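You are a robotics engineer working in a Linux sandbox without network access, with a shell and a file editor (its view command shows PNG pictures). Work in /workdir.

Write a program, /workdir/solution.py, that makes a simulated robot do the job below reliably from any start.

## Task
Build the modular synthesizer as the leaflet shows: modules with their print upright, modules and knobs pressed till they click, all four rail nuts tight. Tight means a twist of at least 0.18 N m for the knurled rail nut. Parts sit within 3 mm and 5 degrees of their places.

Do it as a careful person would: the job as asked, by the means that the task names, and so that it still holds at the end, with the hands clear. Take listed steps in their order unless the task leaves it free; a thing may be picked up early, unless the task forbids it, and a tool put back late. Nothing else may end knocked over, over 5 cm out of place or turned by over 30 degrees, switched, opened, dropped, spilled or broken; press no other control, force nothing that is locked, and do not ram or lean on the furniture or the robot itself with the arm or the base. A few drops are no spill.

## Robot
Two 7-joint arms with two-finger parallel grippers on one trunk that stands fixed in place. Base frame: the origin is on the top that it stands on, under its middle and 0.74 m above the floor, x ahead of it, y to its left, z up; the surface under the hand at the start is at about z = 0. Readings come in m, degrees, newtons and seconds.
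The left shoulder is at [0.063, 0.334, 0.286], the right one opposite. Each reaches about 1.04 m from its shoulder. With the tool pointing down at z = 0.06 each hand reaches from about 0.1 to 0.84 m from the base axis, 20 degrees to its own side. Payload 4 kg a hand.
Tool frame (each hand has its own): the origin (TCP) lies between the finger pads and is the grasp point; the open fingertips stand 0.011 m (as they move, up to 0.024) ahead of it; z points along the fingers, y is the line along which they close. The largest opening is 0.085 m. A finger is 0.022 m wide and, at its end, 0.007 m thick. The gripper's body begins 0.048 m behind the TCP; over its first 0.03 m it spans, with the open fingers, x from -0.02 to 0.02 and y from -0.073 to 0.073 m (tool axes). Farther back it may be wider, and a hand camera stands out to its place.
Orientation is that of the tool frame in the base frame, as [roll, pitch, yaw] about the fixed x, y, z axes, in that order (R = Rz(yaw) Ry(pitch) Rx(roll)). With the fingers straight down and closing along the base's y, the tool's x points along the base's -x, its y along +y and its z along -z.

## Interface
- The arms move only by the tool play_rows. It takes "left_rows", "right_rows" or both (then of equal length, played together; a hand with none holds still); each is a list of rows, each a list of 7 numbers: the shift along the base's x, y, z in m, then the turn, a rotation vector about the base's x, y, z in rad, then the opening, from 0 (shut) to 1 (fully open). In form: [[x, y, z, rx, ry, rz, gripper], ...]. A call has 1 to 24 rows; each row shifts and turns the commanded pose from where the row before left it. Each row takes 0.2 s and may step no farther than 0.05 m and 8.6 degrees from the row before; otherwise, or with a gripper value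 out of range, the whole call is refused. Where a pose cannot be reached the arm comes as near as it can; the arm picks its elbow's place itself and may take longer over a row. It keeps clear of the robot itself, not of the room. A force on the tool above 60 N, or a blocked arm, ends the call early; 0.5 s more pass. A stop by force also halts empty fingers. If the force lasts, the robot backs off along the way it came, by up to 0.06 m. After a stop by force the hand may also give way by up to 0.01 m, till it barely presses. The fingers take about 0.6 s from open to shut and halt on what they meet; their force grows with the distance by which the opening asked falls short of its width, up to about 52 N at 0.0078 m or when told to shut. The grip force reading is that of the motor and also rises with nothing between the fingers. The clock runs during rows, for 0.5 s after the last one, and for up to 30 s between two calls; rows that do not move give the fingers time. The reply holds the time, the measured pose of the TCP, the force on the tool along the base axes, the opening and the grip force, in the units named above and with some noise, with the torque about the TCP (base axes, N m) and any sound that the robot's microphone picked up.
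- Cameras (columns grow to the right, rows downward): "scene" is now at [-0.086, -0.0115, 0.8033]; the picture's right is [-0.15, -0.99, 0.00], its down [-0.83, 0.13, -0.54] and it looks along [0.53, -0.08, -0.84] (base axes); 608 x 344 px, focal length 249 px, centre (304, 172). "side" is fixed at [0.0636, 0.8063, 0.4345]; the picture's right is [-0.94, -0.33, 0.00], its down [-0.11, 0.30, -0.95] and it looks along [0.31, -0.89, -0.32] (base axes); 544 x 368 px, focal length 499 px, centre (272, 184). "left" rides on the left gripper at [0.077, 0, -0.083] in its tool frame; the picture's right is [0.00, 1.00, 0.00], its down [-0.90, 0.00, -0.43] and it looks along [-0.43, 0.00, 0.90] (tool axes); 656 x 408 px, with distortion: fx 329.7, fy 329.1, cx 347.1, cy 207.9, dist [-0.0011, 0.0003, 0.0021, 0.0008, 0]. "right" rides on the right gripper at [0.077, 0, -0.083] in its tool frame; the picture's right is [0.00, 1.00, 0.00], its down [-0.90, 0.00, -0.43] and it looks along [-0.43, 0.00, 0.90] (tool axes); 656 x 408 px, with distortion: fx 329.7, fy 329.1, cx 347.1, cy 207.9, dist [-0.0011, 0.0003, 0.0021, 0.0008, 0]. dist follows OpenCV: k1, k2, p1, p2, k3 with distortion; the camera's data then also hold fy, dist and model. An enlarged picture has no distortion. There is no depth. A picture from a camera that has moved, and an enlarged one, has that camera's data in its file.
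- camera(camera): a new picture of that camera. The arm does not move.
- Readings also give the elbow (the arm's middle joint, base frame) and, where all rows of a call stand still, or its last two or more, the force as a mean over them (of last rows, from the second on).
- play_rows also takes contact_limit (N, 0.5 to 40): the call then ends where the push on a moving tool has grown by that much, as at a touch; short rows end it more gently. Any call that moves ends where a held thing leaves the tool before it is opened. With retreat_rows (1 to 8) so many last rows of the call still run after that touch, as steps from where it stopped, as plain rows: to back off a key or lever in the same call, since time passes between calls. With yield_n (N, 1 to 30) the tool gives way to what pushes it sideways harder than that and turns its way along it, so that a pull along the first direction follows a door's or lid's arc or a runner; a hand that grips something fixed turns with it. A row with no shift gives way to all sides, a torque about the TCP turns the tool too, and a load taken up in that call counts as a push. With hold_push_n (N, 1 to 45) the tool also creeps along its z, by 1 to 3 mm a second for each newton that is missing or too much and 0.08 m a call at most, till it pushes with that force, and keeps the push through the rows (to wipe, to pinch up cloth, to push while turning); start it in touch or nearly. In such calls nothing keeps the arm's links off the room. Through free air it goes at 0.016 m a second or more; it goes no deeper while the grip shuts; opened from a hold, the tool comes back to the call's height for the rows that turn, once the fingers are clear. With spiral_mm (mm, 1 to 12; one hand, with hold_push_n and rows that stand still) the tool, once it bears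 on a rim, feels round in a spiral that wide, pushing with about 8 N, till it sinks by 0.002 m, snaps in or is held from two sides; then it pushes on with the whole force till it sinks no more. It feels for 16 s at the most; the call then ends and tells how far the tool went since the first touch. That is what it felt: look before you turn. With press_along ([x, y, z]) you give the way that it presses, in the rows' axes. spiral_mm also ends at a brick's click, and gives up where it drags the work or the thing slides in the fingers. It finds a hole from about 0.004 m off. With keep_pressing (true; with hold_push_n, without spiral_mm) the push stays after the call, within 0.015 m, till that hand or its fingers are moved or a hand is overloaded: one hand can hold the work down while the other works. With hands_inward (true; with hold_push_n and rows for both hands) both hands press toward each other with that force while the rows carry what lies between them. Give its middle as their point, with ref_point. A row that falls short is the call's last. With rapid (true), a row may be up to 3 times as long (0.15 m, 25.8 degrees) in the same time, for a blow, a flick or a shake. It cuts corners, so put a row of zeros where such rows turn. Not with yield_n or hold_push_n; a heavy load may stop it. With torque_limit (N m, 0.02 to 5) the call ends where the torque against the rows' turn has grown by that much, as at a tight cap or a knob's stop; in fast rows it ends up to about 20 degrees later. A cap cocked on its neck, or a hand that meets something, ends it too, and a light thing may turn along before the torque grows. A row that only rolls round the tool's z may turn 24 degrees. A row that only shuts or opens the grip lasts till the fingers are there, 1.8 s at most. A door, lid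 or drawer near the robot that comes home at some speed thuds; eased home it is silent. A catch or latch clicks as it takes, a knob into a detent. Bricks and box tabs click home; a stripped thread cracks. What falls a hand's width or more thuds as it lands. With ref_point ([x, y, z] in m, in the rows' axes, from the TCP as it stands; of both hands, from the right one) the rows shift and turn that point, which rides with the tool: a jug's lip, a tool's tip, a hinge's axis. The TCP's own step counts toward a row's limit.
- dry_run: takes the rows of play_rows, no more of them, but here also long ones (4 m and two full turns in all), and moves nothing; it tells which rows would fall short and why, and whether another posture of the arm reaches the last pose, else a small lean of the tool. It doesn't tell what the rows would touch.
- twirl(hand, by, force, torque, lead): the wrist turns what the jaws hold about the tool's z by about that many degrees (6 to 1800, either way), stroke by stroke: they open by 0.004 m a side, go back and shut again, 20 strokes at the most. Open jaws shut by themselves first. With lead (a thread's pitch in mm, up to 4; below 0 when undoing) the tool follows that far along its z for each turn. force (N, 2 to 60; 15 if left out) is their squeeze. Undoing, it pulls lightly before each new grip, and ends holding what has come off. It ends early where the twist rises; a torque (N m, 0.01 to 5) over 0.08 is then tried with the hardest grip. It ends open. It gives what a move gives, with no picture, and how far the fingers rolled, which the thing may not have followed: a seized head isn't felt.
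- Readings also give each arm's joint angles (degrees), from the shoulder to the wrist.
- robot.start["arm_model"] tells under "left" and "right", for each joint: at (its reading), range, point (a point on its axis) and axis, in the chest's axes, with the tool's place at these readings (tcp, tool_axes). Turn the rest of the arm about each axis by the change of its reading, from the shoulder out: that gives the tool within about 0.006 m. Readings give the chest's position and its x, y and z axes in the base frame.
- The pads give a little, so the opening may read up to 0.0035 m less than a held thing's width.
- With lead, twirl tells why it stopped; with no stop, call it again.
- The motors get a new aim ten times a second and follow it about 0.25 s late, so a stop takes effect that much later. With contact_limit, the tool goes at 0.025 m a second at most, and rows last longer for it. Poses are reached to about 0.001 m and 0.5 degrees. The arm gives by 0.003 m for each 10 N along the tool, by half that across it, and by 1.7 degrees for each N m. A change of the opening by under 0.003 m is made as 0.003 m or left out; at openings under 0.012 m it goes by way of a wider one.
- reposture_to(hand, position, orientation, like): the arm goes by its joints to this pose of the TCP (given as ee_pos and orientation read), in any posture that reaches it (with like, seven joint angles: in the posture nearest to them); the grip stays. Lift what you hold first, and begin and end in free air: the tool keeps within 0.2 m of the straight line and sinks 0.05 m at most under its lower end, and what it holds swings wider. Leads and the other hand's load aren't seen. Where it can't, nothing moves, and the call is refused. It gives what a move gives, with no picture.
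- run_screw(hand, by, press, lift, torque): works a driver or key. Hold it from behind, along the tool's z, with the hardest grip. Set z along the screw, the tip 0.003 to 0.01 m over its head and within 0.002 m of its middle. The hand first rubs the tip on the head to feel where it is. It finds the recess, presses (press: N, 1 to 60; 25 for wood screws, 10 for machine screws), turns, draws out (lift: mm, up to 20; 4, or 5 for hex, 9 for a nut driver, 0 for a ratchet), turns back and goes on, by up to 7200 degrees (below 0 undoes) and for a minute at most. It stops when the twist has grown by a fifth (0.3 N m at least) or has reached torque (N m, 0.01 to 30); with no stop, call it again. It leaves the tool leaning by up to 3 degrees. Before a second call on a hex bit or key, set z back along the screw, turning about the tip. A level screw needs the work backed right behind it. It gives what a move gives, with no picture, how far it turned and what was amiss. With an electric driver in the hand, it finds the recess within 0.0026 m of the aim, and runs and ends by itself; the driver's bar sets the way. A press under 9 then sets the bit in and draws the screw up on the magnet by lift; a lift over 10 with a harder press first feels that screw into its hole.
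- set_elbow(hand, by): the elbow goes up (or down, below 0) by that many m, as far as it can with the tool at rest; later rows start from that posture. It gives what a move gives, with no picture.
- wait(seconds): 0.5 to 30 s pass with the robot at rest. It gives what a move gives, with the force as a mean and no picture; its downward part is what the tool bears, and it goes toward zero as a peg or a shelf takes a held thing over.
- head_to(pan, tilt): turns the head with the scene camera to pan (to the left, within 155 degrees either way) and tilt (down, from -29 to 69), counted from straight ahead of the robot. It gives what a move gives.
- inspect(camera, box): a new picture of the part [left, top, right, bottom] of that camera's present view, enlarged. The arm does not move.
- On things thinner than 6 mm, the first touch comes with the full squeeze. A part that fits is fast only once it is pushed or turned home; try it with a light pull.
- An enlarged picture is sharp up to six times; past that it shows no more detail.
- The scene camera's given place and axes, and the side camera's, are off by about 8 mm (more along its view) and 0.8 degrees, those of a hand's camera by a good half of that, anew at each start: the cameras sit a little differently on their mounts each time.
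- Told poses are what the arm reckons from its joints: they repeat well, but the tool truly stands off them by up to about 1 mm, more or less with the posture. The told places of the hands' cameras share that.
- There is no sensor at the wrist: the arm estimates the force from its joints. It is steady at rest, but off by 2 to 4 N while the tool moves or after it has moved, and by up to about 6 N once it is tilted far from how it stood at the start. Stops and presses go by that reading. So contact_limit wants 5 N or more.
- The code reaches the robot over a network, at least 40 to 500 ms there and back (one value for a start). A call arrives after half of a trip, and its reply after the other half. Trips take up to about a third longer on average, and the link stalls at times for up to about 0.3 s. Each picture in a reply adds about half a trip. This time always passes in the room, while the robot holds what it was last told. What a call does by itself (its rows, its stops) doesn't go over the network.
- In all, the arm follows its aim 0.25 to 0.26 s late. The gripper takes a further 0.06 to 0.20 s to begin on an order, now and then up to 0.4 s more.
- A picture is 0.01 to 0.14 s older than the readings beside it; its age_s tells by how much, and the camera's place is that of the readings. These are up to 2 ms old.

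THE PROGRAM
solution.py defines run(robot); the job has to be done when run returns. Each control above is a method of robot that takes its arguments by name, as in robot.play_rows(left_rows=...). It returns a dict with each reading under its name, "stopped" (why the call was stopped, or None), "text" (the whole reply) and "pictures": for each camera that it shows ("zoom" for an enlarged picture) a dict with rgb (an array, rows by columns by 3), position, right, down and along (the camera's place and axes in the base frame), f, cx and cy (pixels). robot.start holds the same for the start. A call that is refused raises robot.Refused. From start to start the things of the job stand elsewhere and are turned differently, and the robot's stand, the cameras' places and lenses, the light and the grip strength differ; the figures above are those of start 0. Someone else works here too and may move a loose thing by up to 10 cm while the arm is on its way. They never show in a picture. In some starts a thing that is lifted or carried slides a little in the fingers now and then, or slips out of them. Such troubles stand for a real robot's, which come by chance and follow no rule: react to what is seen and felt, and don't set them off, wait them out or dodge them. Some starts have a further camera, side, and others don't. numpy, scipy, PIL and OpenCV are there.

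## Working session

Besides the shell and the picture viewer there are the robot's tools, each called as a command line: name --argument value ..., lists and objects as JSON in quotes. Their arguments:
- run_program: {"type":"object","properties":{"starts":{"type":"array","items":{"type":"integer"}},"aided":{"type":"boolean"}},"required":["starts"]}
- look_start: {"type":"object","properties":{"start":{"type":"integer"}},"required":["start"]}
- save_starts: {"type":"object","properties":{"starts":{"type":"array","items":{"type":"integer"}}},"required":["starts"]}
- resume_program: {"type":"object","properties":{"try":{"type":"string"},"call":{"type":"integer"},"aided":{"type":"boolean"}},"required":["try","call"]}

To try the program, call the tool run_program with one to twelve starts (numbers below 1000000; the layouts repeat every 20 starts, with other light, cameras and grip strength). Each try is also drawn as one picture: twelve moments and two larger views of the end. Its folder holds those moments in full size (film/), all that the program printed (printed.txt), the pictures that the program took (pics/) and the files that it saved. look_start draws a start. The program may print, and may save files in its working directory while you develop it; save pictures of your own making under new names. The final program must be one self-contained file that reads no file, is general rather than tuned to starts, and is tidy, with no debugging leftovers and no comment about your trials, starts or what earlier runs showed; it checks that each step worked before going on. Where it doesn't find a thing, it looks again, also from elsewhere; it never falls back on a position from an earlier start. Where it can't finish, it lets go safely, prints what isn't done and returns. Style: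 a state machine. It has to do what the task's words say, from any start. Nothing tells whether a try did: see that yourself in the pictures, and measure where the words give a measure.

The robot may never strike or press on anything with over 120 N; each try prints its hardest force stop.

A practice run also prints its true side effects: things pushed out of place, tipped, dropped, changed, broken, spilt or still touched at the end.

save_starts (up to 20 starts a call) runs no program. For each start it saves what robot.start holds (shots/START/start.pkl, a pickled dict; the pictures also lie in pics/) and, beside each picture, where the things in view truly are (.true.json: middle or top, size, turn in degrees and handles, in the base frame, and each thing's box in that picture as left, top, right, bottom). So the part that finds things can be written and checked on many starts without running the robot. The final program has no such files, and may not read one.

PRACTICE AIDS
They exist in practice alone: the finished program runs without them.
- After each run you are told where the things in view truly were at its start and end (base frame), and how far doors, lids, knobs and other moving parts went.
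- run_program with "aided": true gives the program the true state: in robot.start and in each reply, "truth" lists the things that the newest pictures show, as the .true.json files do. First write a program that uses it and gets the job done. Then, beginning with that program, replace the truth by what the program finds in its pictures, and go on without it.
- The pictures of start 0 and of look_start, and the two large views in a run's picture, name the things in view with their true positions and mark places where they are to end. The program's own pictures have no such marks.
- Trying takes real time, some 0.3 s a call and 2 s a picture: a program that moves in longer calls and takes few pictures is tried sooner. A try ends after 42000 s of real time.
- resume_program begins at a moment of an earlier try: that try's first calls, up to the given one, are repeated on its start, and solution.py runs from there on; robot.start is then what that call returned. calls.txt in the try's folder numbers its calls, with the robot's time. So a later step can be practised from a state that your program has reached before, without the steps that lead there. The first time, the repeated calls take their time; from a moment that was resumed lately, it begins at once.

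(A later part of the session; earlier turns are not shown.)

```bash
cd /workdir && cat src/h_job.py
```

```text
# ---------------------------------------------------------------- the job

State = enum.Enum("State", "LOCATE CALIBRATE SURVEY CHOOSE SEARCH FIND PLAN APPROACH GRASP STAGE ALIGN SEAT PRESS "
                           "TIGHTEN RELEASE CHECK RECOVER LEAVE END")

HEAD_POSES = ((0, 55), (-25, 55), (25, 55), (0, 40), (-45, 60), (45, 60))
CALIBRATION_STATIONS = ((0, 180, 0, 0.34), (-0.06, 90, 0, 0.22), (0.06, 90, 0, 0.22), (0, 180, 22, 0.26),
                        (0.06, 270, 0, 0.22), (-0.06, 270, 0, 0.22))
SURVEY_SPOTS = ((0.09, 0), (0.11, 0.33), (-0.13, 0.33), (-0.13, -0.33), (0.11, -0.33), (0.06, -0.56), (-0.14, -0.56))
PRESS_FORCES = (15, 25, 35, 45, 45)
NUT_PITCH, NUT_TURNS, NUT_TORQUES = 0.001, 6.0, (0.38, 0.3, 0.24)
MEASURED = 2.0
MOST_TROUBLES, MOST_SEARCHES, MOST_STEPS = 60, 5, 1500


class Job:
    """The state machine. Each state is the method of its name, and gives the next state."""

    def __init__(self, robot):
        self.rig = Rig(robot)
        self.bench = Bench([hand.shoulder for hand in self.rig.hands])
        self.case = self.bench.case
        self.planner = Planner(self.rig, self.bench)
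        self.uncalibrated = [self.rig.right, self.rig.left]
        self.head_poses = list(HEAD_POSES)
        self.surveyed = False
        self.troubles = self.searches = self.misfits = 0
        self.thing = self.hand = self.hold = self.grip = self.place = self.goal = self.last_seen = None
        self.direct = self.clicked = False

    def run(self, state=State.LOCATE):
        for step in itertools.count():
            if step == MOST_STEPS:
                state = State.LEAVE
            if state is State.END:
                return
            try:
                state = getattr(self, state.name.lower())()
            except Trouble as trouble:
                print(f"{state.name.lower()}: {trouble}")
                self.troubles += 1
                state = State.RECOVER if self.troubles < MOST_TROUBLES else State.LEAVE

    # moving

    def load(self):
        """Points on what the working hand holds, in the tool's frame."""
        return np.zeros((0, 3)) if self.grip is None else apply(inverse(self.grip), self.thing.part.shape())

    def try_travel(self, hand, pose):
        """Brings a hand through free air to a pose, if there is a way. The other hand goes to rest first."""
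        if self.rig.working not in (None, hand):
            self.park(self.rig.working)
        self.rig.working = hand
        way = next((way for way in self.planner.routes(hand, pose, self.load()) if hand.can_follow(way)), None)
        if way is not None:
            hand.move(way, rest=3)
            hand.raise_elbow()
        return way is not None

    def travel(self, hand, pose):
        if not self.try_travel(hand, pose):
            raise Trouble(f"the {hand.name} hand has no way there")

    def park(self, hand):
        """Brings a hand to rest, in the arm's plain posture."""
        if not self.try_travel(hand, hand.rest):
            hand.follow([shifted(hand.pose, Z * max(0.0, hand.rest[2, 3] - hand.pose[2, 3]))])
            hand.reposture(hand.rest)
        elif abs(hand.reading("joint angles")[2]) > 60:
            hand.reposture(hand.rest)
        self.rig.working = None

    def back_off(self, hand, height=0.05):
        reply = hand.shift(height * way_up(hand.pose), step=0.031, rest=2)
        if reply["stopped"]:
            raise Trouble(f"the {hand.name} hand was stopped: {reply['stopped']}")

    def look_down(self, point, distance, yaws=(180,), leans=(22,), hands=None):
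        """A whole picture of the table round a point, by the nearer hand that gets there; None if none does."""
        hands = hands or sorted(self.rig.hands, key=lambda hand: np.linalg.norm(point - hand.shoulder)
                                - 0.12 * (hand is self.rig.working))
        for hand, yaw, lean in itertools.product(hands, yaws, leans):
            pose = self.planner.within_reach(hand, hand.camera_at(point, distance, pointing(yaw, lean), (0.53, 0.38)))
            if self.planner.ease(hand, pose) > 0 and self.try_travel(hand, pose):
                if self.grip is None and hand.opening < FULL_OPENING:
                    hand.set_opening(FULL_OPENING)
                return hand.look()
        return None

    # getting to know the table

    def locate(self):
        """Finds the case roughly with the head's camera."""
        for hand in self.rig.hands:
            self.rig.working = None
            self.park(hand)
        if not self.head_poses:
            return State.LEAVE
        pan, tilt = self.head_poses.pop(0)
        self.rig.call("head_to", pan=pan, tilt=tilt)
        found = self.case.spot(self.rig.scene(), (0.4, 0), 0.55, 0.006)
        if not found:
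            raise Trouble("the case was not seen")
        self.case.pose = found[0]
        self.bench.place_mat(flat(found[0][0, 3] + 0.06, found[0][1, 3], MAT_TOP))
        return State.CALIBRATE if self.uncalibrated else State.SURVEY

    def calibrate(self):
        """Looks at the empty case from several sides to learn where a hand's camera truly sits."""
        hand, sightings = self.uncalibrated[0], []
        for along, yaw, lean, distance in CALIBRATION_STATIONS:
            target = apply(self.case.pose, (0, 0, CASE_RAIL_TOP)) - along * Y
            pose = self.planner.within_reach(hand, hand.camera_at(target, distance, pointing(yaw, lean), (0.53, 0.42)))
            if not self.try_travel(hand, pose):
                continue
            view = hand.look(self.case.outline() if sightings else None, 0.005)
            fit = sight_empty_case(view, self.case, not sightings)
            if fit.share > 0.6:
                sightings.append((view, fit.pose))
                hand.mount, self.case.pose = solve_mount(self.case, sightings)
        if len(sightings) < 4:
            raise Trouble(f"the {hand.name} camera did not see the case well")
        self.uncalibrated.remove(hand)
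        return State.CALIBRATE if self.uncalibrated else State.SURVEY

    def survey(self):
        """Maps the mat, what stands round it, and the loose parts."""
        self.bench.place_mat(flat(self.case.pose[0, 3] + 0.06, self.case.pose[1, 3], MAT_TOP))
        views = [self.look_down(apply(self.bench.mat, (x, y, 0)), 0.36, (180, 150, 210)) for x, y in SURVEY_SPOTS]
        views = [view for view in views if view]
        self.bench.fit_mat(views)
        for view in views:
            self.bench.take_in(view)
        self.surveyed = True
        return State.CHOOSE

    def choose(self):
        """Picks a loose part for the leaflet's next step."""
        self.thing = None
        self.place = next((place for place in self.case.places if place.filled and not place.fast), None)
        if self.place:
            return State.TIGHTEN
        if not self.case.open_places():
            return State.LEAVE
        part = self.case.open_places()[0].part
        things = [thing for thing in self.bench.things(part) if thing.failures < 8]
        if not things:
            return State.SEARCH
        self.thing = min(things, key=lambda thing: 0.3 * thing.failures - thing.score
                         + 0.3 * np.linalg.norm(thing.middle - self.case.pose[:3, 3]))
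        self.misfits = 0
        return State.FIND

    def search(self):
        """Looks over the table and the case again, from other sides each time, till the next part shows."""
        if self.searches == MOST_SEARCHES:
            return State.LEAVE
        part = self.case.open_places()[0].part
        yaw, lean = ((180, 22), (100, 5), (260, 5), (140, 35), (220, -5))[self.searches]
        self.searches += 1
        if self.searches > 1:
            self.bench.mistaken.clear()
        self.bench.loose = [thing for thing in self.bench.loose if thing.failures < 8]
        spots = [apply(self.bench.mat, (x, y, 0)) for x in (-0.2, -0.04, 0.13) for y in np.arange(-0.56, 0.57, 0.28)]
        near = self.case.pose[:3, 3] if self.last_seen is None else self.last_seen
        for spot in sorted(spots, key=lambda spot: np.linalg.norm(spot - near)):
            view = self.look_down(spot, 0.3, (yaw, 180), (lean, 10))
            if view:
                self.bench.take_in(view, on_case=True)
            if self.bench.things(part):
                break
        return State.CHOOSE

    # taking a part

    def find(self):
        """Looks at the chosen part from close by, to learn just how it lies."""
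        thing, part = self.thing, self.thing.part
        stations = self.planner.stations(thing, self.rig.hands)
        hand = next((hand for hand, pose in stations[:8] if self.try_travel(hand, pose)), None)
        if hand is None:
            raise Trouble(f"no camera gets near the {part.name}")
        if hand.opening < 0.06:
            hand.set_opening(FULL_OPENING)
        self.last_seen = thing.middle
        self.bench.take_in(hand.look())
        if thing not in self.bench.loose:
            return State.CHOOSE
        blockers, floors = self.bench.blockers(thing), self.bench.floors(thing.middle)
        views = [hand.look(apply(thing.pose, part.shape(0.05)), 0.022)]
        fit = part.measure(views, thing.pose, blockers, floors)
        if part.lying_height and tilt_of(fit.pose) > 3 and fit.share > 0.3:
            for pose in self.planner.side_steps(hand, fit.pose):
                if self.try_travel(hand, pose):
                    views.append(hand.look(apply(fit.pose, part.shape(0.05)), 0.022))
                    fit = part.measure(views, fit.pose, blockers, floors)
                    break
        if fit.share < 0.45 or (part in MODULES and not part.has_colour(views[0], fit.pose)):
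            self.bench.doubt(thing, views[0].eye)
            return State.CHOOSE
        if thing.fitted_at and part.is_at(fit.pose, self.case.pose @ thing.fitted_at.pose):
            thing.fitted_at.filled = thing.fitted_at.fast = True
            self.bench.loose.remove(thing)
            return State.CHOOSE
        thing.pose, thing.score, thing.symmetry, thing.fitted_at = fit.pose, MEASURED, part.symmetry, None
        if part is KNOB and tilt_of(fit.pose) < 20:
            turned = KNOB.turned_to_pointer(views[-1], fit.pose)
            if turned is not None:
                thing.pose, thing.symmetry = turned, (0,)
            elif len(thing.poor_eyes) < 2:
                thing.poor_eyes.append(views[0].eye)
                return State.FIND
        return State.PLAN

    def plan(self):
        plan = self.planner.grasp(self.thing) or self.planner.grasp(self.thing, lean=True)
        if plan is None:
            raise Trouble(f"there is no room to take the {self.thing.part.name}")
        self.hand, self.hold, self.direct = plan.hand, plan.hold, plan.direct
        return State.APPROACH

    def approach(self):
        """Brings the open fingers over the part and checks that it is still there."""
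        hand, thing = self.hand, self.thing
        tool = thing.pose @ self.hold.grip
        thing.tried.append((hand, tool))
        self.travel(hand, shifted(tool, HOVER * way_up(tool)))
        hand.set_opening(self.hold.opening)
        view = hand.look(apply(thing.pose, thing.part.shape(0.05)), 0.012)
        fit = thing.part.refine(view, thing.pose, self.bench.blockers(thing))
        if fit.share < 0.4:
            thing.score = 1.0
            raise Trouble(f"the {thing.part.name} is not where it was")
        thing.pose = fit.pose
        return State.GRASP

    def grasp(self):
        hand, thing, hold = self.hand, self.thing, self.hold
        tool = thing.pose @ hold.grip
        above = shifted(tool, HOVER * 0.7 * way_up(tool))
        hand.move([above], 0.01, 3)
        hand.settle(above)
        reply = hand.shift(tool[:3, 3] - hand.pose[:3, 3], step=0.004, rest=2, contact_limit=10)
        if np.linalg.norm(hand.pose[:3, 3] - tool[:3, 3]) > 0.003:
            raise Trouble(f"the fingers did not get down to the {thing.part.name}: {reply['stopped']}")
        hand.set_opening(0)
        if not hand.holds(hold.width):
            hand.set_opening(hold.opening)
            raise Trouble(f"the fingers did not close on the {thing.part.name}")
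        miss = inverse(tool) @ hand.pose
        self.grip = hold.grip @ frame(turn(Y, np.degrees(miss[0, 2])), miss[:3, 3] * [1, 0, 1])
        self.bench.loose.remove(thing)
        self.lift(0.035)
        return State.ALIGN if self.direct else State.STAGE

    def lift(self, height):
        reply = self.hand.shift(height * Z, step=0.012, rest=2)
        if reply["stopped"] or not self.hand.holds(self.hold.width):
            raise Trouble(f"the {self.thing.part.name} was not lifted: {reply['stopped']}")

    def sight_load(self):
        """Sees how the held part sits in the fingers now."""
        hand, part = self.hand, self.thing.part
        if not hand.holds(self.hold.width):
            raise Trouble(f"the {part.name} is no longer held")
        view = hand.look(apply(hand.pose, self.load()), 0.012)
        fit = part.in_hand(view, self.grip, self.hold)
        if fit.share > 0.35:
            self.grip = inverse(fit.pose) @ view.tool
        return fit

    def stage(self):
        """Sets the held part on a free spot of the mat, from where it can be taken better."""
        hand, thing, hold = self.hand, self.thing, self.hold
        self.sight_load()
        relief = self.bench.relief()
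        takers = self.planner.fitting_holds(thing, relief)
        _, tool = self.planner.staging(hand, thing, self.grip, hold, relief, takers, hand.pose[:3, 3])
        if tool is None:
            raise Trouble(f"there is no room to set the {thing.part.name} down")
        planned = tool @ inverse(self.grip)
        self.travel(hand, shifted(tool, 0.02 * Z))
        self.sight_load()
        lowest = apply(hand.pose, self.load())[:, 2].min() - apply(planned, thing.part.shape())[:, 2].min()
        hand.shift(-Z * min(lowest + 0.0005, 0.021), step=0.003, rest=2, contact_limit=6)
        self.let_go(hold.opening)
        return State.FIND

    def let_go(self, opening):
        """Opens the hand over the table, and notes the part where it is left."""
        thing = self.thing
        thing.pose, thing.score = self.hand.pose @ inverse(self.grip), 1.0
        thing.poor_eyes, thing.tried, thing.stagings = [], [], thing.stagings + 1
        self.hand.set_opening(opening)
        self.grip = None
        self.bench.loose.append(thing)
        self.back_off(self.hand)

    # fitting it

    def held_blocks(self, tool):
        return [] if self.grip is None else [block.moved(tool @ inverse(self.grip)) for block in self.thing.part.blocks]

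    def sight_case(self, hand):
        """Sees anew where the case stands; where it has been moved, looks for it from higher up."""
        view = hand.look(self.case.outline(), 0.0)
        fit = self.case.refine(view, self.case.pose, self.held_blocks(view.tool))
        if fit.share < 0.45:
            view = self.look_down(self.case.pose[:3, 3], 0.36, (tool_yaw(hand.pose), 180), (10,), [hand])
            guesses = [self.case.pose] + (self.case.spot(view, self.case.pose[:2, 3], 0.16) if view else [])
            fits = [self.case.refine(view, guess, self.held_blocks(view.tool), 0.012, 3) for guess in guesses if view]
            fit = max([Fit(self.case.pose)] + fits, key=lambda fit: fit.share)
        if fit.share < 0.45:
            raise Trouble("the case was not seen")
        moved = np.abs(apply(fit.pose, RAIL.marks) - apply(self.case.pose, RAIL.marks)).max()
        self.case.pose = fit.pose
        return moved

    def align(self):
        """Holds the part over its place, and sees both in the same camera."""
        hand, thing, part = self.hand, self.thing, self.thing.part
        for _ in range(4):
            _, self.place, goal = self.planner.delivery(hand, part, thing.symmetry, self.grip, self.hold, self.bench.relief())
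            if self.place is None:
                return State.STAGE
            seat = inverse(self.case.pose) @ goal
            self.travel(hand, shifted(goal @ self.grip, part.overlook * Z))
            self.sight_load()
            self.sight_case(hand)
            self.goal = self.case.pose @ seat
            if np.abs(self.offsets(part.overlook)).max() < 0.004:
                return State.SEAT
        raise Trouble(f"the {part.name} did not come to rest over its place")

    def offsets(self, height):
        """How far the held part's marks are from where they belong, at that height over its place."""
        marks = self.thing.part.marks
        return apply(self.hand.pose @ inverse(self.grip), marks) - apply(self.goal, marks) - height * Z

    def height(self):
        return float(self.offsets(0)[:, 2].mean())

    def seat(self):
        """Lowers the part till it bears, and checks that it went in."""
        hand, part = self.hand, self.thing.part
        entry = shifted(self.goal @ self.grip, part.entry * Z)
        hand.move([entry], 0.01, 3)
        for _ in range(7):
            if np.abs(self.offsets(part.entry)[:, :2]).max() < 0.0005:
                break
            hand.move(sweep(hand.pose, entry, 0, [0.6]), 0.01, 3)
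        text = hand.shift(-Z * (self.height() + 0.001), step=0.003, contact_limit=6)["text"]
        low, high = part.bearing
        text += hand.push(7, -Z, **({"spiral_mm": 4} if part.lying_height and self.height() > high else {}))["text"]
        if not (low < self.height() < high and hand.holds(self.hold.width)):
            raise Trouble(f"the {part.name} did not go into its place")
        self.clicked = "snap" in text
        return State.RELEASE if part in (RAIL, NUT) else State.PRESS

    def press(self):
        """Pushes harder by steps till the part clicks."""
        for force in PRESS_FORCES:
            self.clicked = self.clicked or "snap" in self.hand.push(force, -Z)["text"]
        if not self.clicked:
            raise Trouble(f"the {self.thing.part.name} did not click")
        return State.RELEASE

    def release(self):
        """Eases the push off before the fingers open."""
        hand, place = self.hand, self.place
        hand.push(3, -Z, 4)
        hand.set_opening(self.hold.width + RELEASE)
        self.grip = None
        place.filled, place.fast, place.turns = True, place.part is not NUT, 0.0
        return State.CHECK if place.fast else State.TIGHTEN

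    def tighten(self):
        """Turns a nut further down its stud, till it takes the torque at the thread's end."""
        hand, place = self.hand, self.place
        if place.turns > NUT_TURNS + 2 * len(NUT_TORQUES):
            return State.LEAVE
        self.reach_nut()
        torque = NUT_TORQUES[int(np.clip((place.turns - NUT_TURNS) // 2, 0, len(NUT_TORQUES) - 1))]
        reply, turns = hand.twirl(np.clip(NUT_TURNS + 1 - place.turns, 1, 5), torque, NUT_PITCH * (place.turns < NUT_TURNS))
        place.turns += turns
        if "rose to the torque" in reply["text"]:
            place.fast = place.turns > NUT_TURNS - 1
            if not place.fast:
                place.turns = max(place.turns - abs(hand.twirl(-0.5, 0.5, -NUT_PITCH)[1]), 0.0)
                raise Trouble(f"the {place.label} jammed on its stud")
        elif reply["stopped"] or turns < 0.1:
            raise Trouble(f"the {place.label} did not turn: {reply['stopped']}")
        return State.CHECK if place.fast else State.TIGHTEN

    def reach_nut(self):
        """Sets the open fingers evenly round the nut on its stud."""
        hand, place = self.hand, self.place
        nut = place.pose @ frame(None, Z * NUT_PITCH * max(NUT_TURNS - place.turns, 0))
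        tool = self.planner.twirling(hand, self.case.pose @ nut)
        if np.linalg.norm(hand.pose[:3, 3] - tool[:3, 3]) > 0.012:
            self.travel(hand, shifted(tool, 0.05 * Z))
            hand.set_opening(NUT.width + 0.012)
            self.sight_case(hand)
            if not self.case.shows_fitted(hand.look(tool[:3, 3], 0.04), place, self.case.pose @ nut):
                self.reopen(place)
                raise Trouble(f"the {place.label} is not on its stud")
            tool = self.planner.twirling(hand, self.case.pose @ nut)
            hand.follow([tool], 0.004, contact_limit=10)
        hand.move([tool], 0.01, 3)
        hand.settle(tool, angle=0.5)

    def check(self):
        """Draws the hand up and sees that the part stayed in its place; else it is looked for as a loose one."""
        hand, place = self.hand, self.place
        self.back_off(hand, 0.06)
        self.sight_case(hand)
        goal = self.case.pose @ place.pose
        if not self.case.shows_fitted(hand.look(apply(goal, place.part.shape(0.05)), 0.03), place, goal):
            self.reopen(place).fitted_at = place
            raise Trouble(f"the {place.label} does not show in its place")
        self.searches = 0
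        return State.CHOOSE

    def reopen(self, place):
        place.filled = place.fast = False
        self.thing = Thing(place.part, self.case.pose @ place.pose, MEASURED)
        self.bench.loose.append(self.thing)
        return self.thing

    # when something went wrong

    def recover(self):
        """Gets the hand clear, and goes on from what is in it and under it."""
        if not self.surveyed:
            return State.LOCATE
        hand = self.rig.working or self.hand or self.rig.right
        if self.thing:
            self.thing.failures += 1
        if self.grip is not None and hand.holds(self.hold.width):
            self.misfits += 1
            if self.misfits > 4:
                hand.shift(-Z * max(0.0, self.bench.relief().gap(apply(hand.pose, self.load()))), step=0.004, contact_limit=6)
                self.let_go(self.hold.opening)
                return State.CHOOSE
            self.lift(0.04)
            return State.ALIGN if self.direct and self.misfits < 3 else State.STAGE
        if self.grip is not None:
            self.grip = None
            hand.set_opening(self.hold.opening)
        self.last_seen = hand.pose[:3, 3] * [1, 1, 0]
        if hand.pose[2, 3] < 0.2:
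            self.back_off(hand)
            view = self.look_down(self.last_seen, 0.3, (tool_yaw(hand.pose), 180), (10, 22), [hand])
            if view:
                self.bench.take_in(view, on_case=True)
        return State.CHOOSE

    def leave(self):
        """Lets go of anything still held, clears both hands away and tells what is not done."""
        try:
            if self.grip is not None:
                self.hand.shift(-Z * max(0.0, self.bench.relief().gap(apply(self.hand.pose, self.load()))),
                                step=0.004, contact_limit=6)
                self.let_go(self.hold.opening)
            if self.rig.working:
                self.park(self.rig.working)
        except Trouble as trouble:
            print(f"leave: {trouble}")
        missing = [place.label for place in self.case.places if not place.fast]
        print("Not done: " + ", ".join(missing) if missing else "The synthesizer is built.")
        return State.END


def run(robot):
    Job(robot).run()
```

```bash
cd /workdir && cat src/a_geom.py src/b_view.py
```

```text
"""Builds the modular synthesizer: five modules, two clamp rails, four rail nuts, eight knobs.

Lengths are in metres and angles in degrees. Poses are 4 x 4 matrices in the robot's base frame.
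"""
import collections
import copy
import enum
import functools
import itertools
import re

import cv2
import numpy as np
from scipy import ndimage
from scipy.optimize import least_squares
from scipy.spatial.transform import Rotation

# ---------------------------------------------------------------- geometry

X, Y, Z = np.eye(3)


def unit(v):
    v = np.asarray(v, float)
    return v / np.maximum(np.linalg.norm(v, axis=-1, keepdims=True), 1e-12)


def wrap(angle, period=360.0):
    return (angle + period / 2) % period - period / 2


def heading(v):
    return float(np.degrees(np.arctan2(v[1], v[0])))


def angle_between(a, b):
    return float(np.degrees(np.arccos(np.clip(unit(a) @ unit(b), -1, 1))))


def turn(axis, angle):
    return Rotation.from_rotvec(unit(axis) * np.radians(angle)).as_matrix()


def frame(rotation=None, position=(0, 0, 0)):
    pose = np.eye(4)
    if rotation is not None:
        pose[:3, :3] = rotation
    pose[:3, 3] = position
    return pose


def flat(x, y, z=0.0, yaw=0.0):
    return frame(turn(Z, yaw), (x, y, z))


def nudge(six):
    """The small motion given by three shifts and a rotation vector (rad)."""
    return frame(Rotation.from_rotvec(six[3:]).as_matrix(), six[:3])


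def shifted(pose, shift):
    return frame(pose[:3, :3], pose[:3, 3] + shift)


def inverse(pose):
    return frame(pose[:3, :3].T, -pose[:3, :3].T @ pose[:3, 3])


def apply(pose, points):
    return np.asarray(points, float) @ pose[:3, :3].T + pose[:3, 3]


def yaw_of(pose):
    return heading(pose[:3, 0])


def tilt_of(pose):
    return angle_between(pose[:3, 2], Z)


def upright(pose):
    """The pose, tipped by the shortest way till its z points up."""
    return frame(turn(np.cross(pose[:3, 2], Z), tilt_of(pose)) @ pose[:3, :3], pose[:3, 3])


class Box:
    """A block between two corners, given in the frame `pose`."""

    def __init__(self, low, high, pose=None):
        self.low, self.high = np.minimum(low, high), np.maximum(low, high)
        self.pose = np.eye(4) if pose is None else pose

    def moved(self, pose):
        other = copy.copy(self)
        other.pose = pose @ self.pose
        return other

    def distance(self, points):
        """Distance of each point from the block, below zero inside."""
        local = apply(inverse(self.pose), points)
        out = np.maximum(self.low - local, local - self.high)
        return np.linalg.norm(np.maximum(out, 0), axis=-1) + np.minimum(out.max(axis=-1), 0)

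    def hides(self, eye, points):
        """Tells for each point whether the block lies between it and the eye."""
        back = inverse(self.pose)
        start = apply(back, eye)
        way = apply(back, points) - start
        way = np.where(np.abs(way) < 1e-9, 1e-9, way)
        a, b = (self.low - start) / way, (self.high - start) / way
        enter, leave = np.minimum(a, b).max(axis=-1), np.maximum(a, b).min(axis=-1)
        return (enter < leave) & (leave > 0) & (enter < 1 - 0.0012 / np.linalg.norm(way, axis=-1))

    def surface(self, spacing):
        """Points spread over the faces of the block."""
        ticks = [np.linspace(a, b, int(np.ceil((b - a) / spacing)) + 1) for a, b in zip(self.low, self.high)]
        grid = np.stack(np.meshgrid(*ticks), axis=-1).reshape(-1, 3)
        outer = np.any(np.isclose(grid, self.low) | np.isclose(grid, self.high), axis=1)
        return apply(self.pose, grid[outer])


class Drum(Box):
    """A round block about the z axis of the frame `pose`."""

    def __init__(self, radius, bottom, top, pose=None):
        super().__init__((-radius, -radius, bottom), (radius, radius, top), pose)

    def distance(self, points):
        local = apply(inverse(self.pose), points)
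        out = np.stack([np.hypot(local[..., 0], local[..., 1]) - self.high[0],
                        np.maximum(self.low[2] - local[..., 2], local[..., 2] - self.high[2])], axis=-1)
        return np.linalg.norm(np.maximum(out, 0), axis=-1) + np.minimum(out.max(axis=-1), 0)

    def surface(self, spacing):
        angles = np.linspace(0, 2 * np.pi, 16, endpoint=False)
        heights = np.linspace(self.low[2], self.high[2], 3)
        return apply(self.pose, [(self.high[0] * np.cos(a), self.high[0] * np.sin(a), z) for a in angles for z in heights])


def centred_box(half_x, half_y, bottom, top, x=0.0, y=0.0):
    return Box((x - half_x, y - half_y, bottom), (x + half_x, y + half_y, top))


# ---------------------------------------------------------------- pictures


class View:
    """One picture with the place of its camera and the blocks that hide things from it."""

    def __init__(self, picture, pose, blockers=()):
        self.rgb = picture["rgb"].astype(np.float32) / 255
        self.height, self.width = self.rgb.shape[:2]
        self.focal = np.array([picture["f"], picture.get("fy", picture["f"])], float)
        self.centre = np.array([picture["cx"], picture["cy"]], float) - 0.5
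        self.pose = pose
        self.blockers = list(blockers)

    @property
    def eye(self):
        return self.pose[:3, 3]

    def project(self, points, pose=None):
        local = apply(inverse(self.pose if pose is None else pose), points)
        return local[..., :2] / np.maximum(local[..., 2:], 1e-3) * self.focal + self.centre

    def ray(self, pixels):
        slope = (np.asarray(pixels, float) - self.centre) / self.focal
        return unit(np.concatenate([slope, np.ones_like(slope[..., :1])], axis=-1) @ self.pose[:3, :3].T)

    def on_plane(self, pixels, z):
        ray = self.ray(pixels)
        return self.eye + ray * (z - self.eye[2]) / np.minimum(ray[..., 2:], -1e-3)

    def scale(self, point):
        """Pixels for each metre at that point."""
        return self.focal[0] / max((np.asarray(point) - self.eye) @ self.pose[:3, 2], 1e-3)

    def sees(self, points, blockers=(), margin=2):
        pixels = self.project(points)
        seen = np.all((pixels > margin) & (pixels < np.array([self.width, self.height]) - 1 - margin), axis=-1)
        for box in itertools.chain(self.blockers, blockers):
            seen &= ~box.hides(self.eye, points)
        return seen

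    def sample(self, pixels, image=None):
        image = self.rgb if image is None else image
        pixels = np.asarray(pixels, np.float32)
        rows = pixels.reshape(-1, pixels.shape[-2], 2)
        values = cv2.remap(image, rows, None, cv2.INTER_LINEAR, borderMode=cv2.BORDER_REPLICATE)
        return values.reshape(pixels.shape[:-1] + image.shape[2:])

    def colours(self, points):
        return self.sample(self.project(points))


BRIGHT = np.array([1.0, 1.0, 1.0]) / 3
DARK = -BRIGHT
ANY = np.zeros(3)


class Edges:
    """Points on the edges of a part, each with its direction, its way out and the tint that lies inside."""

    def __init__(self, points=(), along=(), outward=(), tint=()):
        self.points, self.along, self.outward, self.tint = (
            np.asarray(a, float).reshape(-1, 3) for a in (points, along, outward, tint))

    def __len__(self):
        return len(self.points)

    def __add__(self, other):
        return Edges(*(np.vstack([getattr(self, k), getattr(other, k)])
                       for k in ("points", "along", "outward", "tint")))

    def __getitem__(self, keep):
        return Edges(self.points[keep], self.along[keep], self.outward[keep], self.tint[keep])

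    def moved(self, pose):
        rotation = pose[:3, :3].T
        return Edges(apply(pose, self.points), self.along @ rotation, self.outward @ rotation, self.tint)


def line(a, b, outward, tint, spacing=0.003):
    a, b = np.array(a, float), np.array(b, float)
    count = max(6, int(np.linalg.norm(b - a) / spacing))
    points = a + np.linspace(0.08, 0.92, count)[:, None] * (b - a)
    return Edges(points, [unit(b - a)] * count, [outward] * count, [tint] * count)


def circle(x, y, z, radius, tint, count=16):
    angles = np.arange(count) * 2 * np.pi / count
    outward = np.stack([np.cos(angles), np.sin(angles), 0 * angles], axis=1)
    return Edges(np.array([x, y, z]) + radius * outward, np.cross(Z, outward), outward, [tint] * count)


def rectangle(x0, x1, y0, y1, z, tint, spacing=0.003):
    return (line((x0, y0, z), (x1, y0, z), -Y, tint, spacing) + line((x0, y1, z), (x1, y1, z), Y, tint, spacing)
            + line((x0, y0, z), (x0, y1, z), -X, tint, spacing) + line((x1, y0, z), (x1, y1, z), X, tint, spacing))


class Trace:
    """How much a picture looks like each of some edges, along short lines across them."""

    STEP = 0.5

    def __init__(self, view, edges, pose, reach):
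        self.view, self.edges = view, edges
        placed = edges.moved(pose)
        self.base = view.project(placed.points)
        along = unit(view.project(placed.points + 1e-4 * placed.along) - self.base)
        normal = along[:, ::-1] * [1, -1]
        side = np.sum(normal * (view.project(placed.points + 1e-4 * placed.outward) - self.base), axis=1)
        self.normal = normal * np.where(side < 0, -1, 1)[:, None]
        self.scale = view.scale(placed.points.mean(axis=0))
        count = int(max(reach * self.scale, 2.5) / self.STEP) + 3
        self.offsets = np.arange(-count, count + 1) * self.STEP
        across = self.base[:, None] + self.offsets[None, :, None] * self.normal[:, None]
        colours = np.mean([view.sample(across + k * along[:, None]) for k in (-1.5, -0.5, 0.5, 1.5)], axis=0)
        fall = -ndimage.gaussian_filter1d(colours, 1.6, axis=1, order=1, mode="nearest") / self.STEP
        plain = ~edges.tint.any(axis=1)
        strength = np.einsum("nkc,nc->nk", fall, edges.tint)
        strength[plain] = np.linalg.norm(fall[plain], axis=2) / np.sqrt(3)
        self.strength = np.maximum(strength, 0) / (colours.mean(axis=2) + 0.2)

    def offset_of(self, pixels):
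        return np.sum((pixels - self.base) * self.normal, axis=-1)

    def support(self, offsets, step):
        """The summed likeness where the edges would lie at these offsets (one row for each guess)."""
        wide = ndimage.maximum_filter1d(self.strength, max(5, int(step * self.scale / self.STEP) | 1), axis=1)
        likeness = np.pad(wide / (wide + 0.08), ((0, 0), (1, 1)))
        index = np.clip(np.rint((offsets - self.offsets[0]) / self.STEP).astype(int) + 1, 0, len(self.offsets) + 1)
        return likeness[np.arange(len(self.edges)), index].sum(axis=-1)

    def peaks(self):
        """The offset of the best edge on each line, and whether there is one."""
        inner = self.strength[:, 1:-1]
        is_peak = (inner >= self.strength[:, :-2]) & (inner > self.strength[:, 2:])
        nearness = 1 - 0.5 * (self.offsets[1:-1] / self.offsets[-1]) ** 2
        index = np.argmax(inner * is_peak * nearness, axis=1)
        rows = np.arange(len(index))
        before, top, after = (self.strength[rows, index + k] for k in range(3))
        found = is_peak[rows, index] & (top > 0.02)
        part = 0.5 * (before - after) / np.minimum(before - 2 * top + after, -1e-9)
        return self.offsets[index + 1] + self.STEP * np.clip(part, -1, 1), found


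def traces_for(views, model, pose, reach, blockers=()):
    """Traces of the edges that each view shows of a model: a function from the eye's place to edges."""
    traces = []
    for view in views:
        edges = model(apply(inverse(pose), view.eye))
        edges = edges[view.sees(apply(pose, edges.points), blockers, margin=5)]
        if len(edges) >= 6:
            traces.append(Trace(view, edges, pose, reach))
    return traces


def search_pose(views, model, pose, reach, swing, blockers=(), rise=0.0):
    """The shift (up to reach, and rise in height) and turn (up to swing) that lays a model best on the pictures."""
    sight = pose[:3, 3] - views[0].eye
    radius = np.linalg.norm(model(apply(inverse(pose), views[0].eye)).points[:, :2], axis=1).max()
    step = max(reach / 14, 1.5 / views[0].scale(pose[:3, 3]))
    shifts = np.arange(-int(reach / step), int(reach / step) + 1) * step
    angles = np.linspace(-swing, swing, 2 * int(np.ceil(np.radians(swing) * radius / step / 1.5)) + 1)
    guesses = np.stack(np.meshgrid(shifts, shifts, angles), axis=-1).reshape(-1, 3)

    def moved(start, guess):
        return frame(turn(Z, guess[2]) @ start[:3, :3], start[:3, 3] + [guess[0], guess[1], 0])

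    best = (-1.0, pose)
    for height in np.linspace(-rise, rise, 2 * int(np.ceil(rise / 0.004)) + 1):
        start = shifted(pose, sight * height / sight[2])
        support, count = np.zeros(len(guesses)), 0
        for trace in traces_for(views, model, start, 1.3 * reach + np.radians(swing) * radius, blockers):
            slopes = [trace.offset_of(trace.view.project(apply(moved(start, small), trace.edges.points))) / small.sum()
                      for small in np.diag([1e-4, 1e-4, 0.05])]
            support += trace.support(guesses @ np.array(slopes), step)
            count += len(trace.edges)
        support = support / max(count, 1) - 0.02 * np.hypot(*guesses.T[:2]) / reach - 0.01 * np.abs(guesses[:, 2]) / (swing + 1e-6)
        if count and support.max() > best[0]:
            best = (support.max(), moved(start, guesses[np.argmax(support)]))
    return best[1]


class Fit:
    """A fitted pose, the share of the expected edges that were found there, and how far it may be off."""

    def __init__(self, pose, share=0.0, doubt=np.inf):
        self.pose, self.share, self.doubt = pose, share, doubt


def robust(misses, width):
    return misses / (1 + (misses / width) ** 2) ** 0.45


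def fit_pose(views, model, pose, slack, blockers=(), reaches=(0.002, 0.001, 0.0006)):
    """Moves a model till its edges lie on those of the pictures.

    slack: how far the pose may give along and about its own axes (three lengths, three angles).
    """
    slack = np.maximum(np.concatenate([slack[:3], np.radians(slack[3:])]), 1e-7)
    change = np.zeros(6)
    for reach in reaches:
        traces = traces_for(views, model, pose @ nudge(change * slack), reach, blockers)
        if not traces:
            return Fit(pose)
        peaks = [trace.peaks() for trace in traces]

        def misses(change):
            placed = pose @ nudge(change * slack)
            return np.concatenate([(t.offset_of(t.view.project(apply(placed, t.edges.points))) - offsets)[found]
                                   for t, (offsets, found) in zip(traces, peaks)])

        width = max(0.7, 0.3 * reach * traces[0].scale)
        result = least_squares(lambda c: np.concatenate([robust(misses(c), width), c]), change, max_nfev=25)
        change = result.x
    close = np.abs(misses(change)) < max(1.2, 0.0003 * traces[0].scale)
    spread = np.sqrt(np.diag(np.linalg.inv(result.jac.T @ result.jac))) * slack
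    return Fit(pose @ nudge(change * slack), close.sum() / sum(len(t.edges) for t in traces), spread[:2].max())


def fit_about(views, model, pose, pivot, slack, blockers=(), reaches=(0.003, 0.002, 0.001, 0.0006)):
    """As fit_pose, with the slack along and about the axes of another frame."""
    local = inverse(pivot) @ pose
    fit = fit_pose(views, lambda eye: model(apply(inverse(local), eye)).moved(local), pivot, slack, blockers, reaches)
    return Fit(fit.pose @ local, fit.share, fit.doubt)


def paint(patches, cell):
    """A picture of coloured rectangles with the frame's origin in its middle; rows run along y."""
    half = np.ceil(np.abs(np.array([p[:4] for p in patches])).max(axis=0)[[1, 3]] / cell - 0.5).astype(int)
    fine = 4
    x, y = np.meshgrid(*[((np.arange((2 * h + 1) * fine) + 0.5) / fine - h - 0.5) * cell for h in half])
    image = np.zeros(x.shape + np.shape(patches[0][4]), np.float32) + np.float32(patches[0][4])
    for x0, x1, y0, y1, colour in patches:
        image[(x >= x0) & (x <= x1) & (y >= y0) & (y <= y1)] = colour
    return cv2.resize(image, tuple(2 * half + 1), interpolation=cv2.INTER_AREA)


def match_patches(view, image, patches, z, centre, radius, cell, yaws, count=3):
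    """The best places in an image of the view for a pattern that lies level at height z: (score, x, y, yaw)."""
    pattern = paint(patches, cell)
    half = np.array(pattern.shape[1::-1]) // 2
    blur = 0.4 * cell * view.scale((*centre, z))
    image = cv2.GaussianBlur(image, (0, 0), max(blur, 0.3))
    steps = int(radius / cell)
    x, y = np.meshgrid(*[np.arange(-steps - h, steps + h + 1) * cell for h in half])
    grid = np.stack([x, y, 0 * x], axis=-1)
    inner = grid[half[1]:-half[1], half[0]:-half[0]]
    found = []
    for yaw in yaws:
        pose = flat(*centre, z, yaw)
        scores = cv2.matchTemplate(view.sample(view.project(apply(pose, grid)), image), pattern, cv2.TM_CCOEFF_NORMED)
        peaks = (scores == ndimage.maximum_filter(scores, 7)) & (scores > 0.25)
        places = apply(pose, inner[peaks])
        keep = view.sees(places)
        found += [(float(s), p[0], p[1], yaw) for s, p in zip(scores[peaks][keep], places[keep])]
    best = []
    for guess in sorted(found, reverse=True):
        if all(np.hypot(guess[1] - b[1], guess[2] - b[2]) > 0.03 for b in best):
            best.append(guess)
        if len(best) == count:
            break
    return best
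```

```bash
cd /workdir && sed -n 1,270p src/c_parts.py
```

```text
# ---------------------------------------------------------------- the parts
# Each part's frame lies in the middle of its underside. For the case, the modules and the rails x runs
# along the row of modules; y points to the top of the print, and on a knob it is the pointer's way.

MAT_TOP = 0.011
CASE_RAIL_TOP, DECK, STUD_TOP = 0.0445, 0.0465, 0.070
STUD_X, STUD_Y = 0.141, 0.0606
PANEL_TOP, PANEL_HALF, HANDLE_TOP, SHAFT_LENGTH, KNOB_GAP = 0.028, 0.0642, 0.048, 0.013, 0.0014
GOLD, WOOD = np.array([0.7, 0.4, -0.6]), np.array([0.8, 0.0, -0.8])
GREY, METAL = (0.42, 0.42, 0.43), (0.85, 0.85, 0.85)
SLOT_EDGES = (np.cumsum([0, 12, 8, 11, 10, 9]) - 25) * 0.00508
SLOTS = (SLOT_EDGES[:-1] + SLOT_EDGES[1:]) / 2


class Hold:
    """A way to pinch a part at one of its points: `grip` is the tool's pose in the part's frame.

    The fingers close along `closing` and lean about it; the point lies `depth` behind their tips and
    `across` from their middle. Only a straight hold is used to fit a part.
    """

    def __init__(self, point, closing, width, room, depth, lean=0.0, across=0.0, cost=0.0, straight=True):
        ahead = turn(closing, lean) @ -Z
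        side = np.cross(closing, ahead)
        self.point, self.width, self.opening, self.cost = np.array(point, float), width, width + room, cost
        self.straight = straight and lean == 0
        self.grip = frame(np.array([side, closing, ahead]).T,
                          self.point + ahead * (depth - fingertip(width)) - side * across)


class Part:
    """What all parts have in common.

    Of the heights over its place, a part is looked at from `overlook`, is still free at `entry`, and first
    bears between the two of `bearing` when it goes in rightly.
    """

    symmetry = (0,)
    settles = 0
    lying_height = None
    swing = 0
    play = (0.0001, 0.0002, 0, 0, 0, 0)

    def shape(self, spacing=0.008):
        return np.vstack([block.surface(spacing) for block in self.blocks])

    def is_at(self, pose, goal):
        misses = np.linalg.norm(apply(pose, self.marks)[:, None] - apply(goal, self.marks), axis=-1).min(axis=1)
        return misses.max() < 0.003 and tilt_of(pose) < 5

    def rested(self, views, fit, blockers, floors):
        """The fit with the part standing flat on a floor, where it nearly does."""
        rise = min((floor - fit.pose[2, 3] for floor in floors), key=abs)
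        if tilt_of(fit.pose) > 3 or abs(rise) > 0.003:
            return fit
        return fit_pose(views, self.edges, shifted(upright(fit.pose), rise * Z), (0.003, 0.003, 0, 0, 0, self.swing),
                        blockers, (0.003, 0.002, 0.001, 0.0006))

    def refine(self, view, pose, blockers=(), reach=0.006):
        """The pose in one more picture, where it is nearly known."""
        pose = search_pose([view], self.edges, pose, reach, self.swing, blockers)
        pivot = frame(None, apply(pose, self.middle))
        return fit_about([view], self.edges, pose, pivot, (0.003, 0.003, 0, 0, 0, self.swing), blockers,
                         (0.002, 0.001, 0.0006))

    def in_hand(self, view, grip, hold):
        """The pose of a held part; it counts as slid or swung between the pads only where that clearly fits better."""
        pose = view.tool @ inverse(grip)
        pivot = frame(view.tool[:3, :3], apply(pose, hold.point))
        kept = fit_about([view], self.edges, pose, pivot, self.play, (), (0.0015, 0.001, 0.0006))
        starts = [(0, 0, 0)] if kept.share > 0.65 else itertools.product((0, -0.005, 0.005), (0, 0.005), (0, -14, 14))
        fits = []
        for x, z, angle in starts:
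            start = pivot @ frame(turn(Y, angle), (x, 0, z))
            fits.append(fit_about([view], self.edges, start @ inverse(pivot) @ pose, start,
                                  (0.003, 0.0003, 0.003, 0, 6, self.play[5])))
        slid = max(fits, key=lambda fit: fit.share)
        change = inverse(pose) @ slid.pose
        clear = np.linalg.norm(apply(change, hold.point) - hold.point) > 0.0013 or tilt_of(change) > 3
        return slid if clear and slid.share > kept.share + 0.08 else kept


class Module(Part):
    """A panel with a handle, jacks and shafts, on a dark body."""

    middle = np.array([0, 0, PANEL_TOP])
    reach, swing, distance = 0.075, 3, 0.27
    overlook, entry, bearing = 0.06, 0.032, (-0.004, 0.019)
    marks = np.array([(0, -0.05, 0), (0, 0.05, 0)])

    def __init__(self, name, slot, colour, shafts):
        self.name, self.slot, self.colour = f"{name} module", slot, colour
        self.half = (SLOT_EDGES[slot + 1] - SLOT_EDGES[slot]) / 2 - 0.0002
        self.shafts = (0.036, -0.036)[:shafts]
        rows = (0.0115,) if shafts == 2 else (0.0115, -0.028, -0.043)
        self.jacks = [(x, y) for x in (-0.01, 0.01) for y in rows]
        self.blocks = [centred_box(self.half - 0.003, 0.05, 0, PANEL_TOP - 0.002),
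                       centred_box(self.half, PANEL_HALF, PANEL_TOP - 0.002, PANEL_TOP),
                       centred_box(0.011, 0.00375, PANEL_TOP, HANDLE_TOP)]
        self.blocks += [Drum(0.003, PANEL_TOP, PANEL_TOP + SHAFT_LENGTH, flat(0, y)) for y in self.shafts]

    def edges(self, eye):
        edges = rectangle(-self.half, self.half, -PANEL_HALF, PANEL_HALF, PANEL_TOP, ANY, 0.004)
        for x, y in self.jacks:
            edges += circle(x, y, PANEL_TOP + 0.0015, 0.0017, DARK, 12) + circle(x, y, PANEL_TOP + 0.001, 0.004, ANY, 10)
        return edges[~self.blocks[2].hides(eye, edges.points)]

    def holds(self, pose):
        point = (0, 0, PANEL_TOP + 0.013)
        return [Hold(point, sign * axis, width, 0.014, 0.008 - abs(lean) / 8000, lean, 0, cost, straight=cost == 0)
                for axis, width, cost in ((Y, 0.0075, 0), (X, 0.022, 1.5)) for sign in (1, -1)
                for lean in (0, -10, 10, -20, 20, -30, 30)]

    def likeness(self, rgb):
        tint = np.float32(self.colour) - np.float32(np.mean(self.colour))
        return rgb @ tint / (rgb.max(axis=2) + 0.15) if np.ptp(tint) > 0.2 else rgb.min(axis=2)

    def has_colour(self, view, pose):
        panel = apply(pose, [(x, y, PANEL_TOP) for x in (-0.015, 0.015) for y in (-0.055, -0.02, 0.022, 0.055)])
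        seen = view.sees(panel)
        if seen.mean() < 0.6:
            return False
        colour = np.median(view.colours(panel[seen]), axis=0)
        return self is min(MODULES, key=lambda module: angle_between(module.colour, colour))

    def sightings(self, view, centre, radius, floor=MAT_TOP):
        patches = [(-self.half - 0.012, self.half + 0.012, -0.076, 0.076, 0.0),
                   (-self.half, self.half, -PANEL_HALF, PANEL_HALF, 1.0)]
        found = match_patches(view, self.likeness(view.rgb), patches, floor + PANEL_TOP, centre, radius, 0.004,
                              range(0, 180, 6))
        found = [(score, flat(x, y, floor, yaw)) for score, x, y, yaw in found if score > 0.62]
        return [(score, pose) for score, pose in found if self.has_colour(view, pose)]

    def measure(self, views, guess, blockers, floors):
        fits = []
        for half_turn in (0, 180):
            pose = search_pose(views[:1], self.edges, guess @ flat(0, 0, 0, half_turn), 0.012, 8, blockers, 0.012)
            fits.append(fit_pose(views, self.edges, pose, (0.01, 0.01, 0.01, 15, 15, 6), blockers,
                                 (0.006, 0.004, 0.002, 0.001, 0.0006)))
        return self.rested(views, max(fits, key=lambda fit: fit.share), blockers, floors)


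MODULES = [Module("oscillator", 0, (0.78, 0.2, 0.16), 2), Module("wobbler", 1, (0.88, 0.72, 0.16), 1),
           Module("filter", 2, (0.2, 0.36, 0.72), 2), Module("envelope", 3, (0.17, 0.55, 0.27), 2),
           Module("output", 4, (0.88, 0.86, 0.8), 1)]


class Rail(Part):
    """A bright bar with a hole near each end."""

    name = "clamp rail"
    half_length, half_width, height = 0.151, 0.0076, 0.011
    middle = np.array([0, 0, height])
    reach, swing, distance = 0.155, 1, 0.3
    symmetry, play = (0, 180), (0.0002, 0.0003, 0, 0, 0, 0.1)
    overlook, entry, bearing = 0.039, 0.0275, (-0.004, 0.002)
    marks = np.array([(-STUD_X, 0, 0), (STUD_X, 0, 0)])
    blocks = [centred_box(half_length, half_width, 0, height)]

    def edges(self, eye):
        edges = Edges()
        for side in (-1, 1):
            x, y = side * self.half_length, side * self.half_width
            flank_shows, end_shows = side * eye[1] > self.half_width, side * eye[0] > self.half_length
            edges += line((-x, y, self.height), (x, y, self.height), side * Y, ANY if flank_shows else BRIGHT, 0.005)
            edges += line((x, -y, self.height), (x, y, self.height), side * X, ANY if end_shows else BRIGHT, 0.002)
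            edges += circle(side * STUD_X, 0, self.height, 0.00395, ANY, 24)
        return edges

    def holds(self, pose):
        """Best held where one hole lies under the camera."""
        holds = []
        for x, sign, (room, depth, cost) in itertools.product((-0.074, -0.024, 0.024, 0.074), (1, -1),
                                                              ((0.011, 0.0035, 0), (0.007, 0.0015, 3))):
            hold = Hold((x, 0, self.height / 2), sign * Y, 2 * self.half_width, room, depth, cost=cost)
            hold.straight = hold.point @ hold.grip[:3, 0] > 0.07
            hold.cost += 0 if hold.straight else 10 * abs(x)
            holds.append(hold)
        return holds

    def sightings(self, view, centre, radius, floor=MAT_TOP):
        patches = [(-0.163, 0.163, -0.019, 0.019, 0.0),
                   (-self.half_length, self.half_length, -self.half_width, self.half_width, 1.0)]
        found = match_patches(view, view.rgb.min(axis=2), patches, floor + self.height, centre, radius, 0.004,
                              range(0, 180, 2), 4)
        return [(score, flat(x, y, floor, yaw)) for score, x, y, yaw in found if score > 0.65]

    def measure(self, views, guess, blockers, floors):
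        pose = search_pose(views[:1], self.edges, guess, 0.012, 3, blockers, 0.012)
        fit = fit_pose(views, self.edges, pose, (0.01, 0.01, 0.01, 0.5, 5, 3), blockers, (0.004, 0.002, 0.001, 0.0006))
        return self.rested(views, fit, blockers, floors)


def directions(count):
    """Unit vectors spread evenly over the sphere, straight up among them."""
    z = np.linspace(1, -1, count)
    around = np.arange(count) * np.pi * (3 - np.sqrt(5))
    return np.stack([np.sqrt(1 - z * z) * np.cos(around), np.sqrt(1 - z * z) * np.sin(around), z], axis=1)


def about_axis(axis):
    """A rotation whose z is that axis; its x is level."""
    x = unit(np.cross(axis, Z)) if np.hypot(*axis[:2]) > 1e-6 else X
    return np.array([x, np.cross(axis, x), axis]).T


class RoundPart(Part):
    """A small turned part, made of drums (radius, bottom, top), with circles on its end faces."""

    reach, distance = 0.018, 0.22
    marks = np.zeros((1, 3))
    symmetry = tuple(range(0, 360, 10))

    def __init__(self, drums, faces, tint):
        self.drums, self.faces, self.tint = drums, faces, tint
        self.blocks = [Drum(*drum) for drum in drums]
        self.height = drums[-1][2]
        self.middle = np.array([0, 0, self.height / 2])

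    def edges(self, eye):
        edges = Edges()
        for radius, bottom, top in self.drums:
            if np.hypot(*eye[:2]) > radius:
                for side in (-1, 1):
                    outward = turn(Z, heading(eye) + side * np.degrees(np.arccos(radius / np.hypot(*eye[:2]))))[:, 0]
                    edges += line(radius * outward + bottom * Z, radius * outward + top * Z, outward, self.tint, 0.0015)
            for z, facing in ((bottom, -1), (top, 1)):
                rim = circle(0, 0, z, radius, self.tint, 32)
                near = np.sum((eye - rim.points) * rim.outward, axis=1) > 0
                rim.outward = rim.outward + facing * Z
                edges += rim[~near if (eye[2] - z) * facing > 0 else near]
        sight = edges.points[:, None] + unit(eye - edges.points)[:, None] * np.linspace(-0.024, 0.024, 25)[:, None]
        edges = edges[np.all([block.distance(sight).min(axis=1) > -0.0003 for block in self.blocks], axis=0)]
        for radius, z, facing, tint, count in self.faces:
            if unit(eye - z * Z)[2] * facing > 0.15:
                edges += circle(0, 0, z, radius, tint, count)
        return edges

    def holds(self, pose):
        point, room = self.pinch_height * Z, 0.009
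        if tilt_of(pose) < 4 or tilt_of(pose) > 176:
            closings, step, offsets = circle(0, 0, 0, 1, ANY, 36).points, 12, (0,)
        else:
            level = pose[:3, :3].T @ unit(np.cross(pose[:3, 2], Z))
            closings, step, offsets = (level, -level), 6, (0, -0.003, 0.003, -0.006, 0.006)
        holds = []
        for closing, lean in itertools.product(closings, range(-180, 180, step)):
            ahead = pose[:3, :3] @ turn(closing, lean) @ -Z
            if angle_between(ahead, -Z) < (38 if len(offsets) == 1 else 62):
                depths = (self.pinch_depth, 0.005, 0.0035)
                holds += [Hold(point, closing, self.width, room, depth, lean, across, 120 * abs(across) + 1.5 * rank,
                               straight=abs(across) < 0.004 and rank < 2)
                          for rank, depth in enumerate(depths) for across in offsets]
        return holds

    def outline(self, view, pose, origin, zoom, size):
        """A small picture of the part's shape, with its middle at the origin."""
        image = np.zeros((size, size), np.float32)
        for radius, bottom, top, value in self.shades(view, pose):
            points = np.vstack([circle(0, 0, z, radius, ANY, 20).points for z in (bottom, top)])
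            pixels = (view.project(apply(pose, points)) - origin) * zoom + (size - 1) / 2
            cv2.fillConvexPoly(image, cv2.convexHull(np.int32(pixels * 16)), value, cv2.LINE_8, 4)
        return cv2.GaussianBlur(image, (0, 0), 0.7)

    def shades(self, view, pose):
        return [(*drum, 1.0) for drum in self.drums]

    def guesses(self, views, middle, height, rises, axes, count):
```

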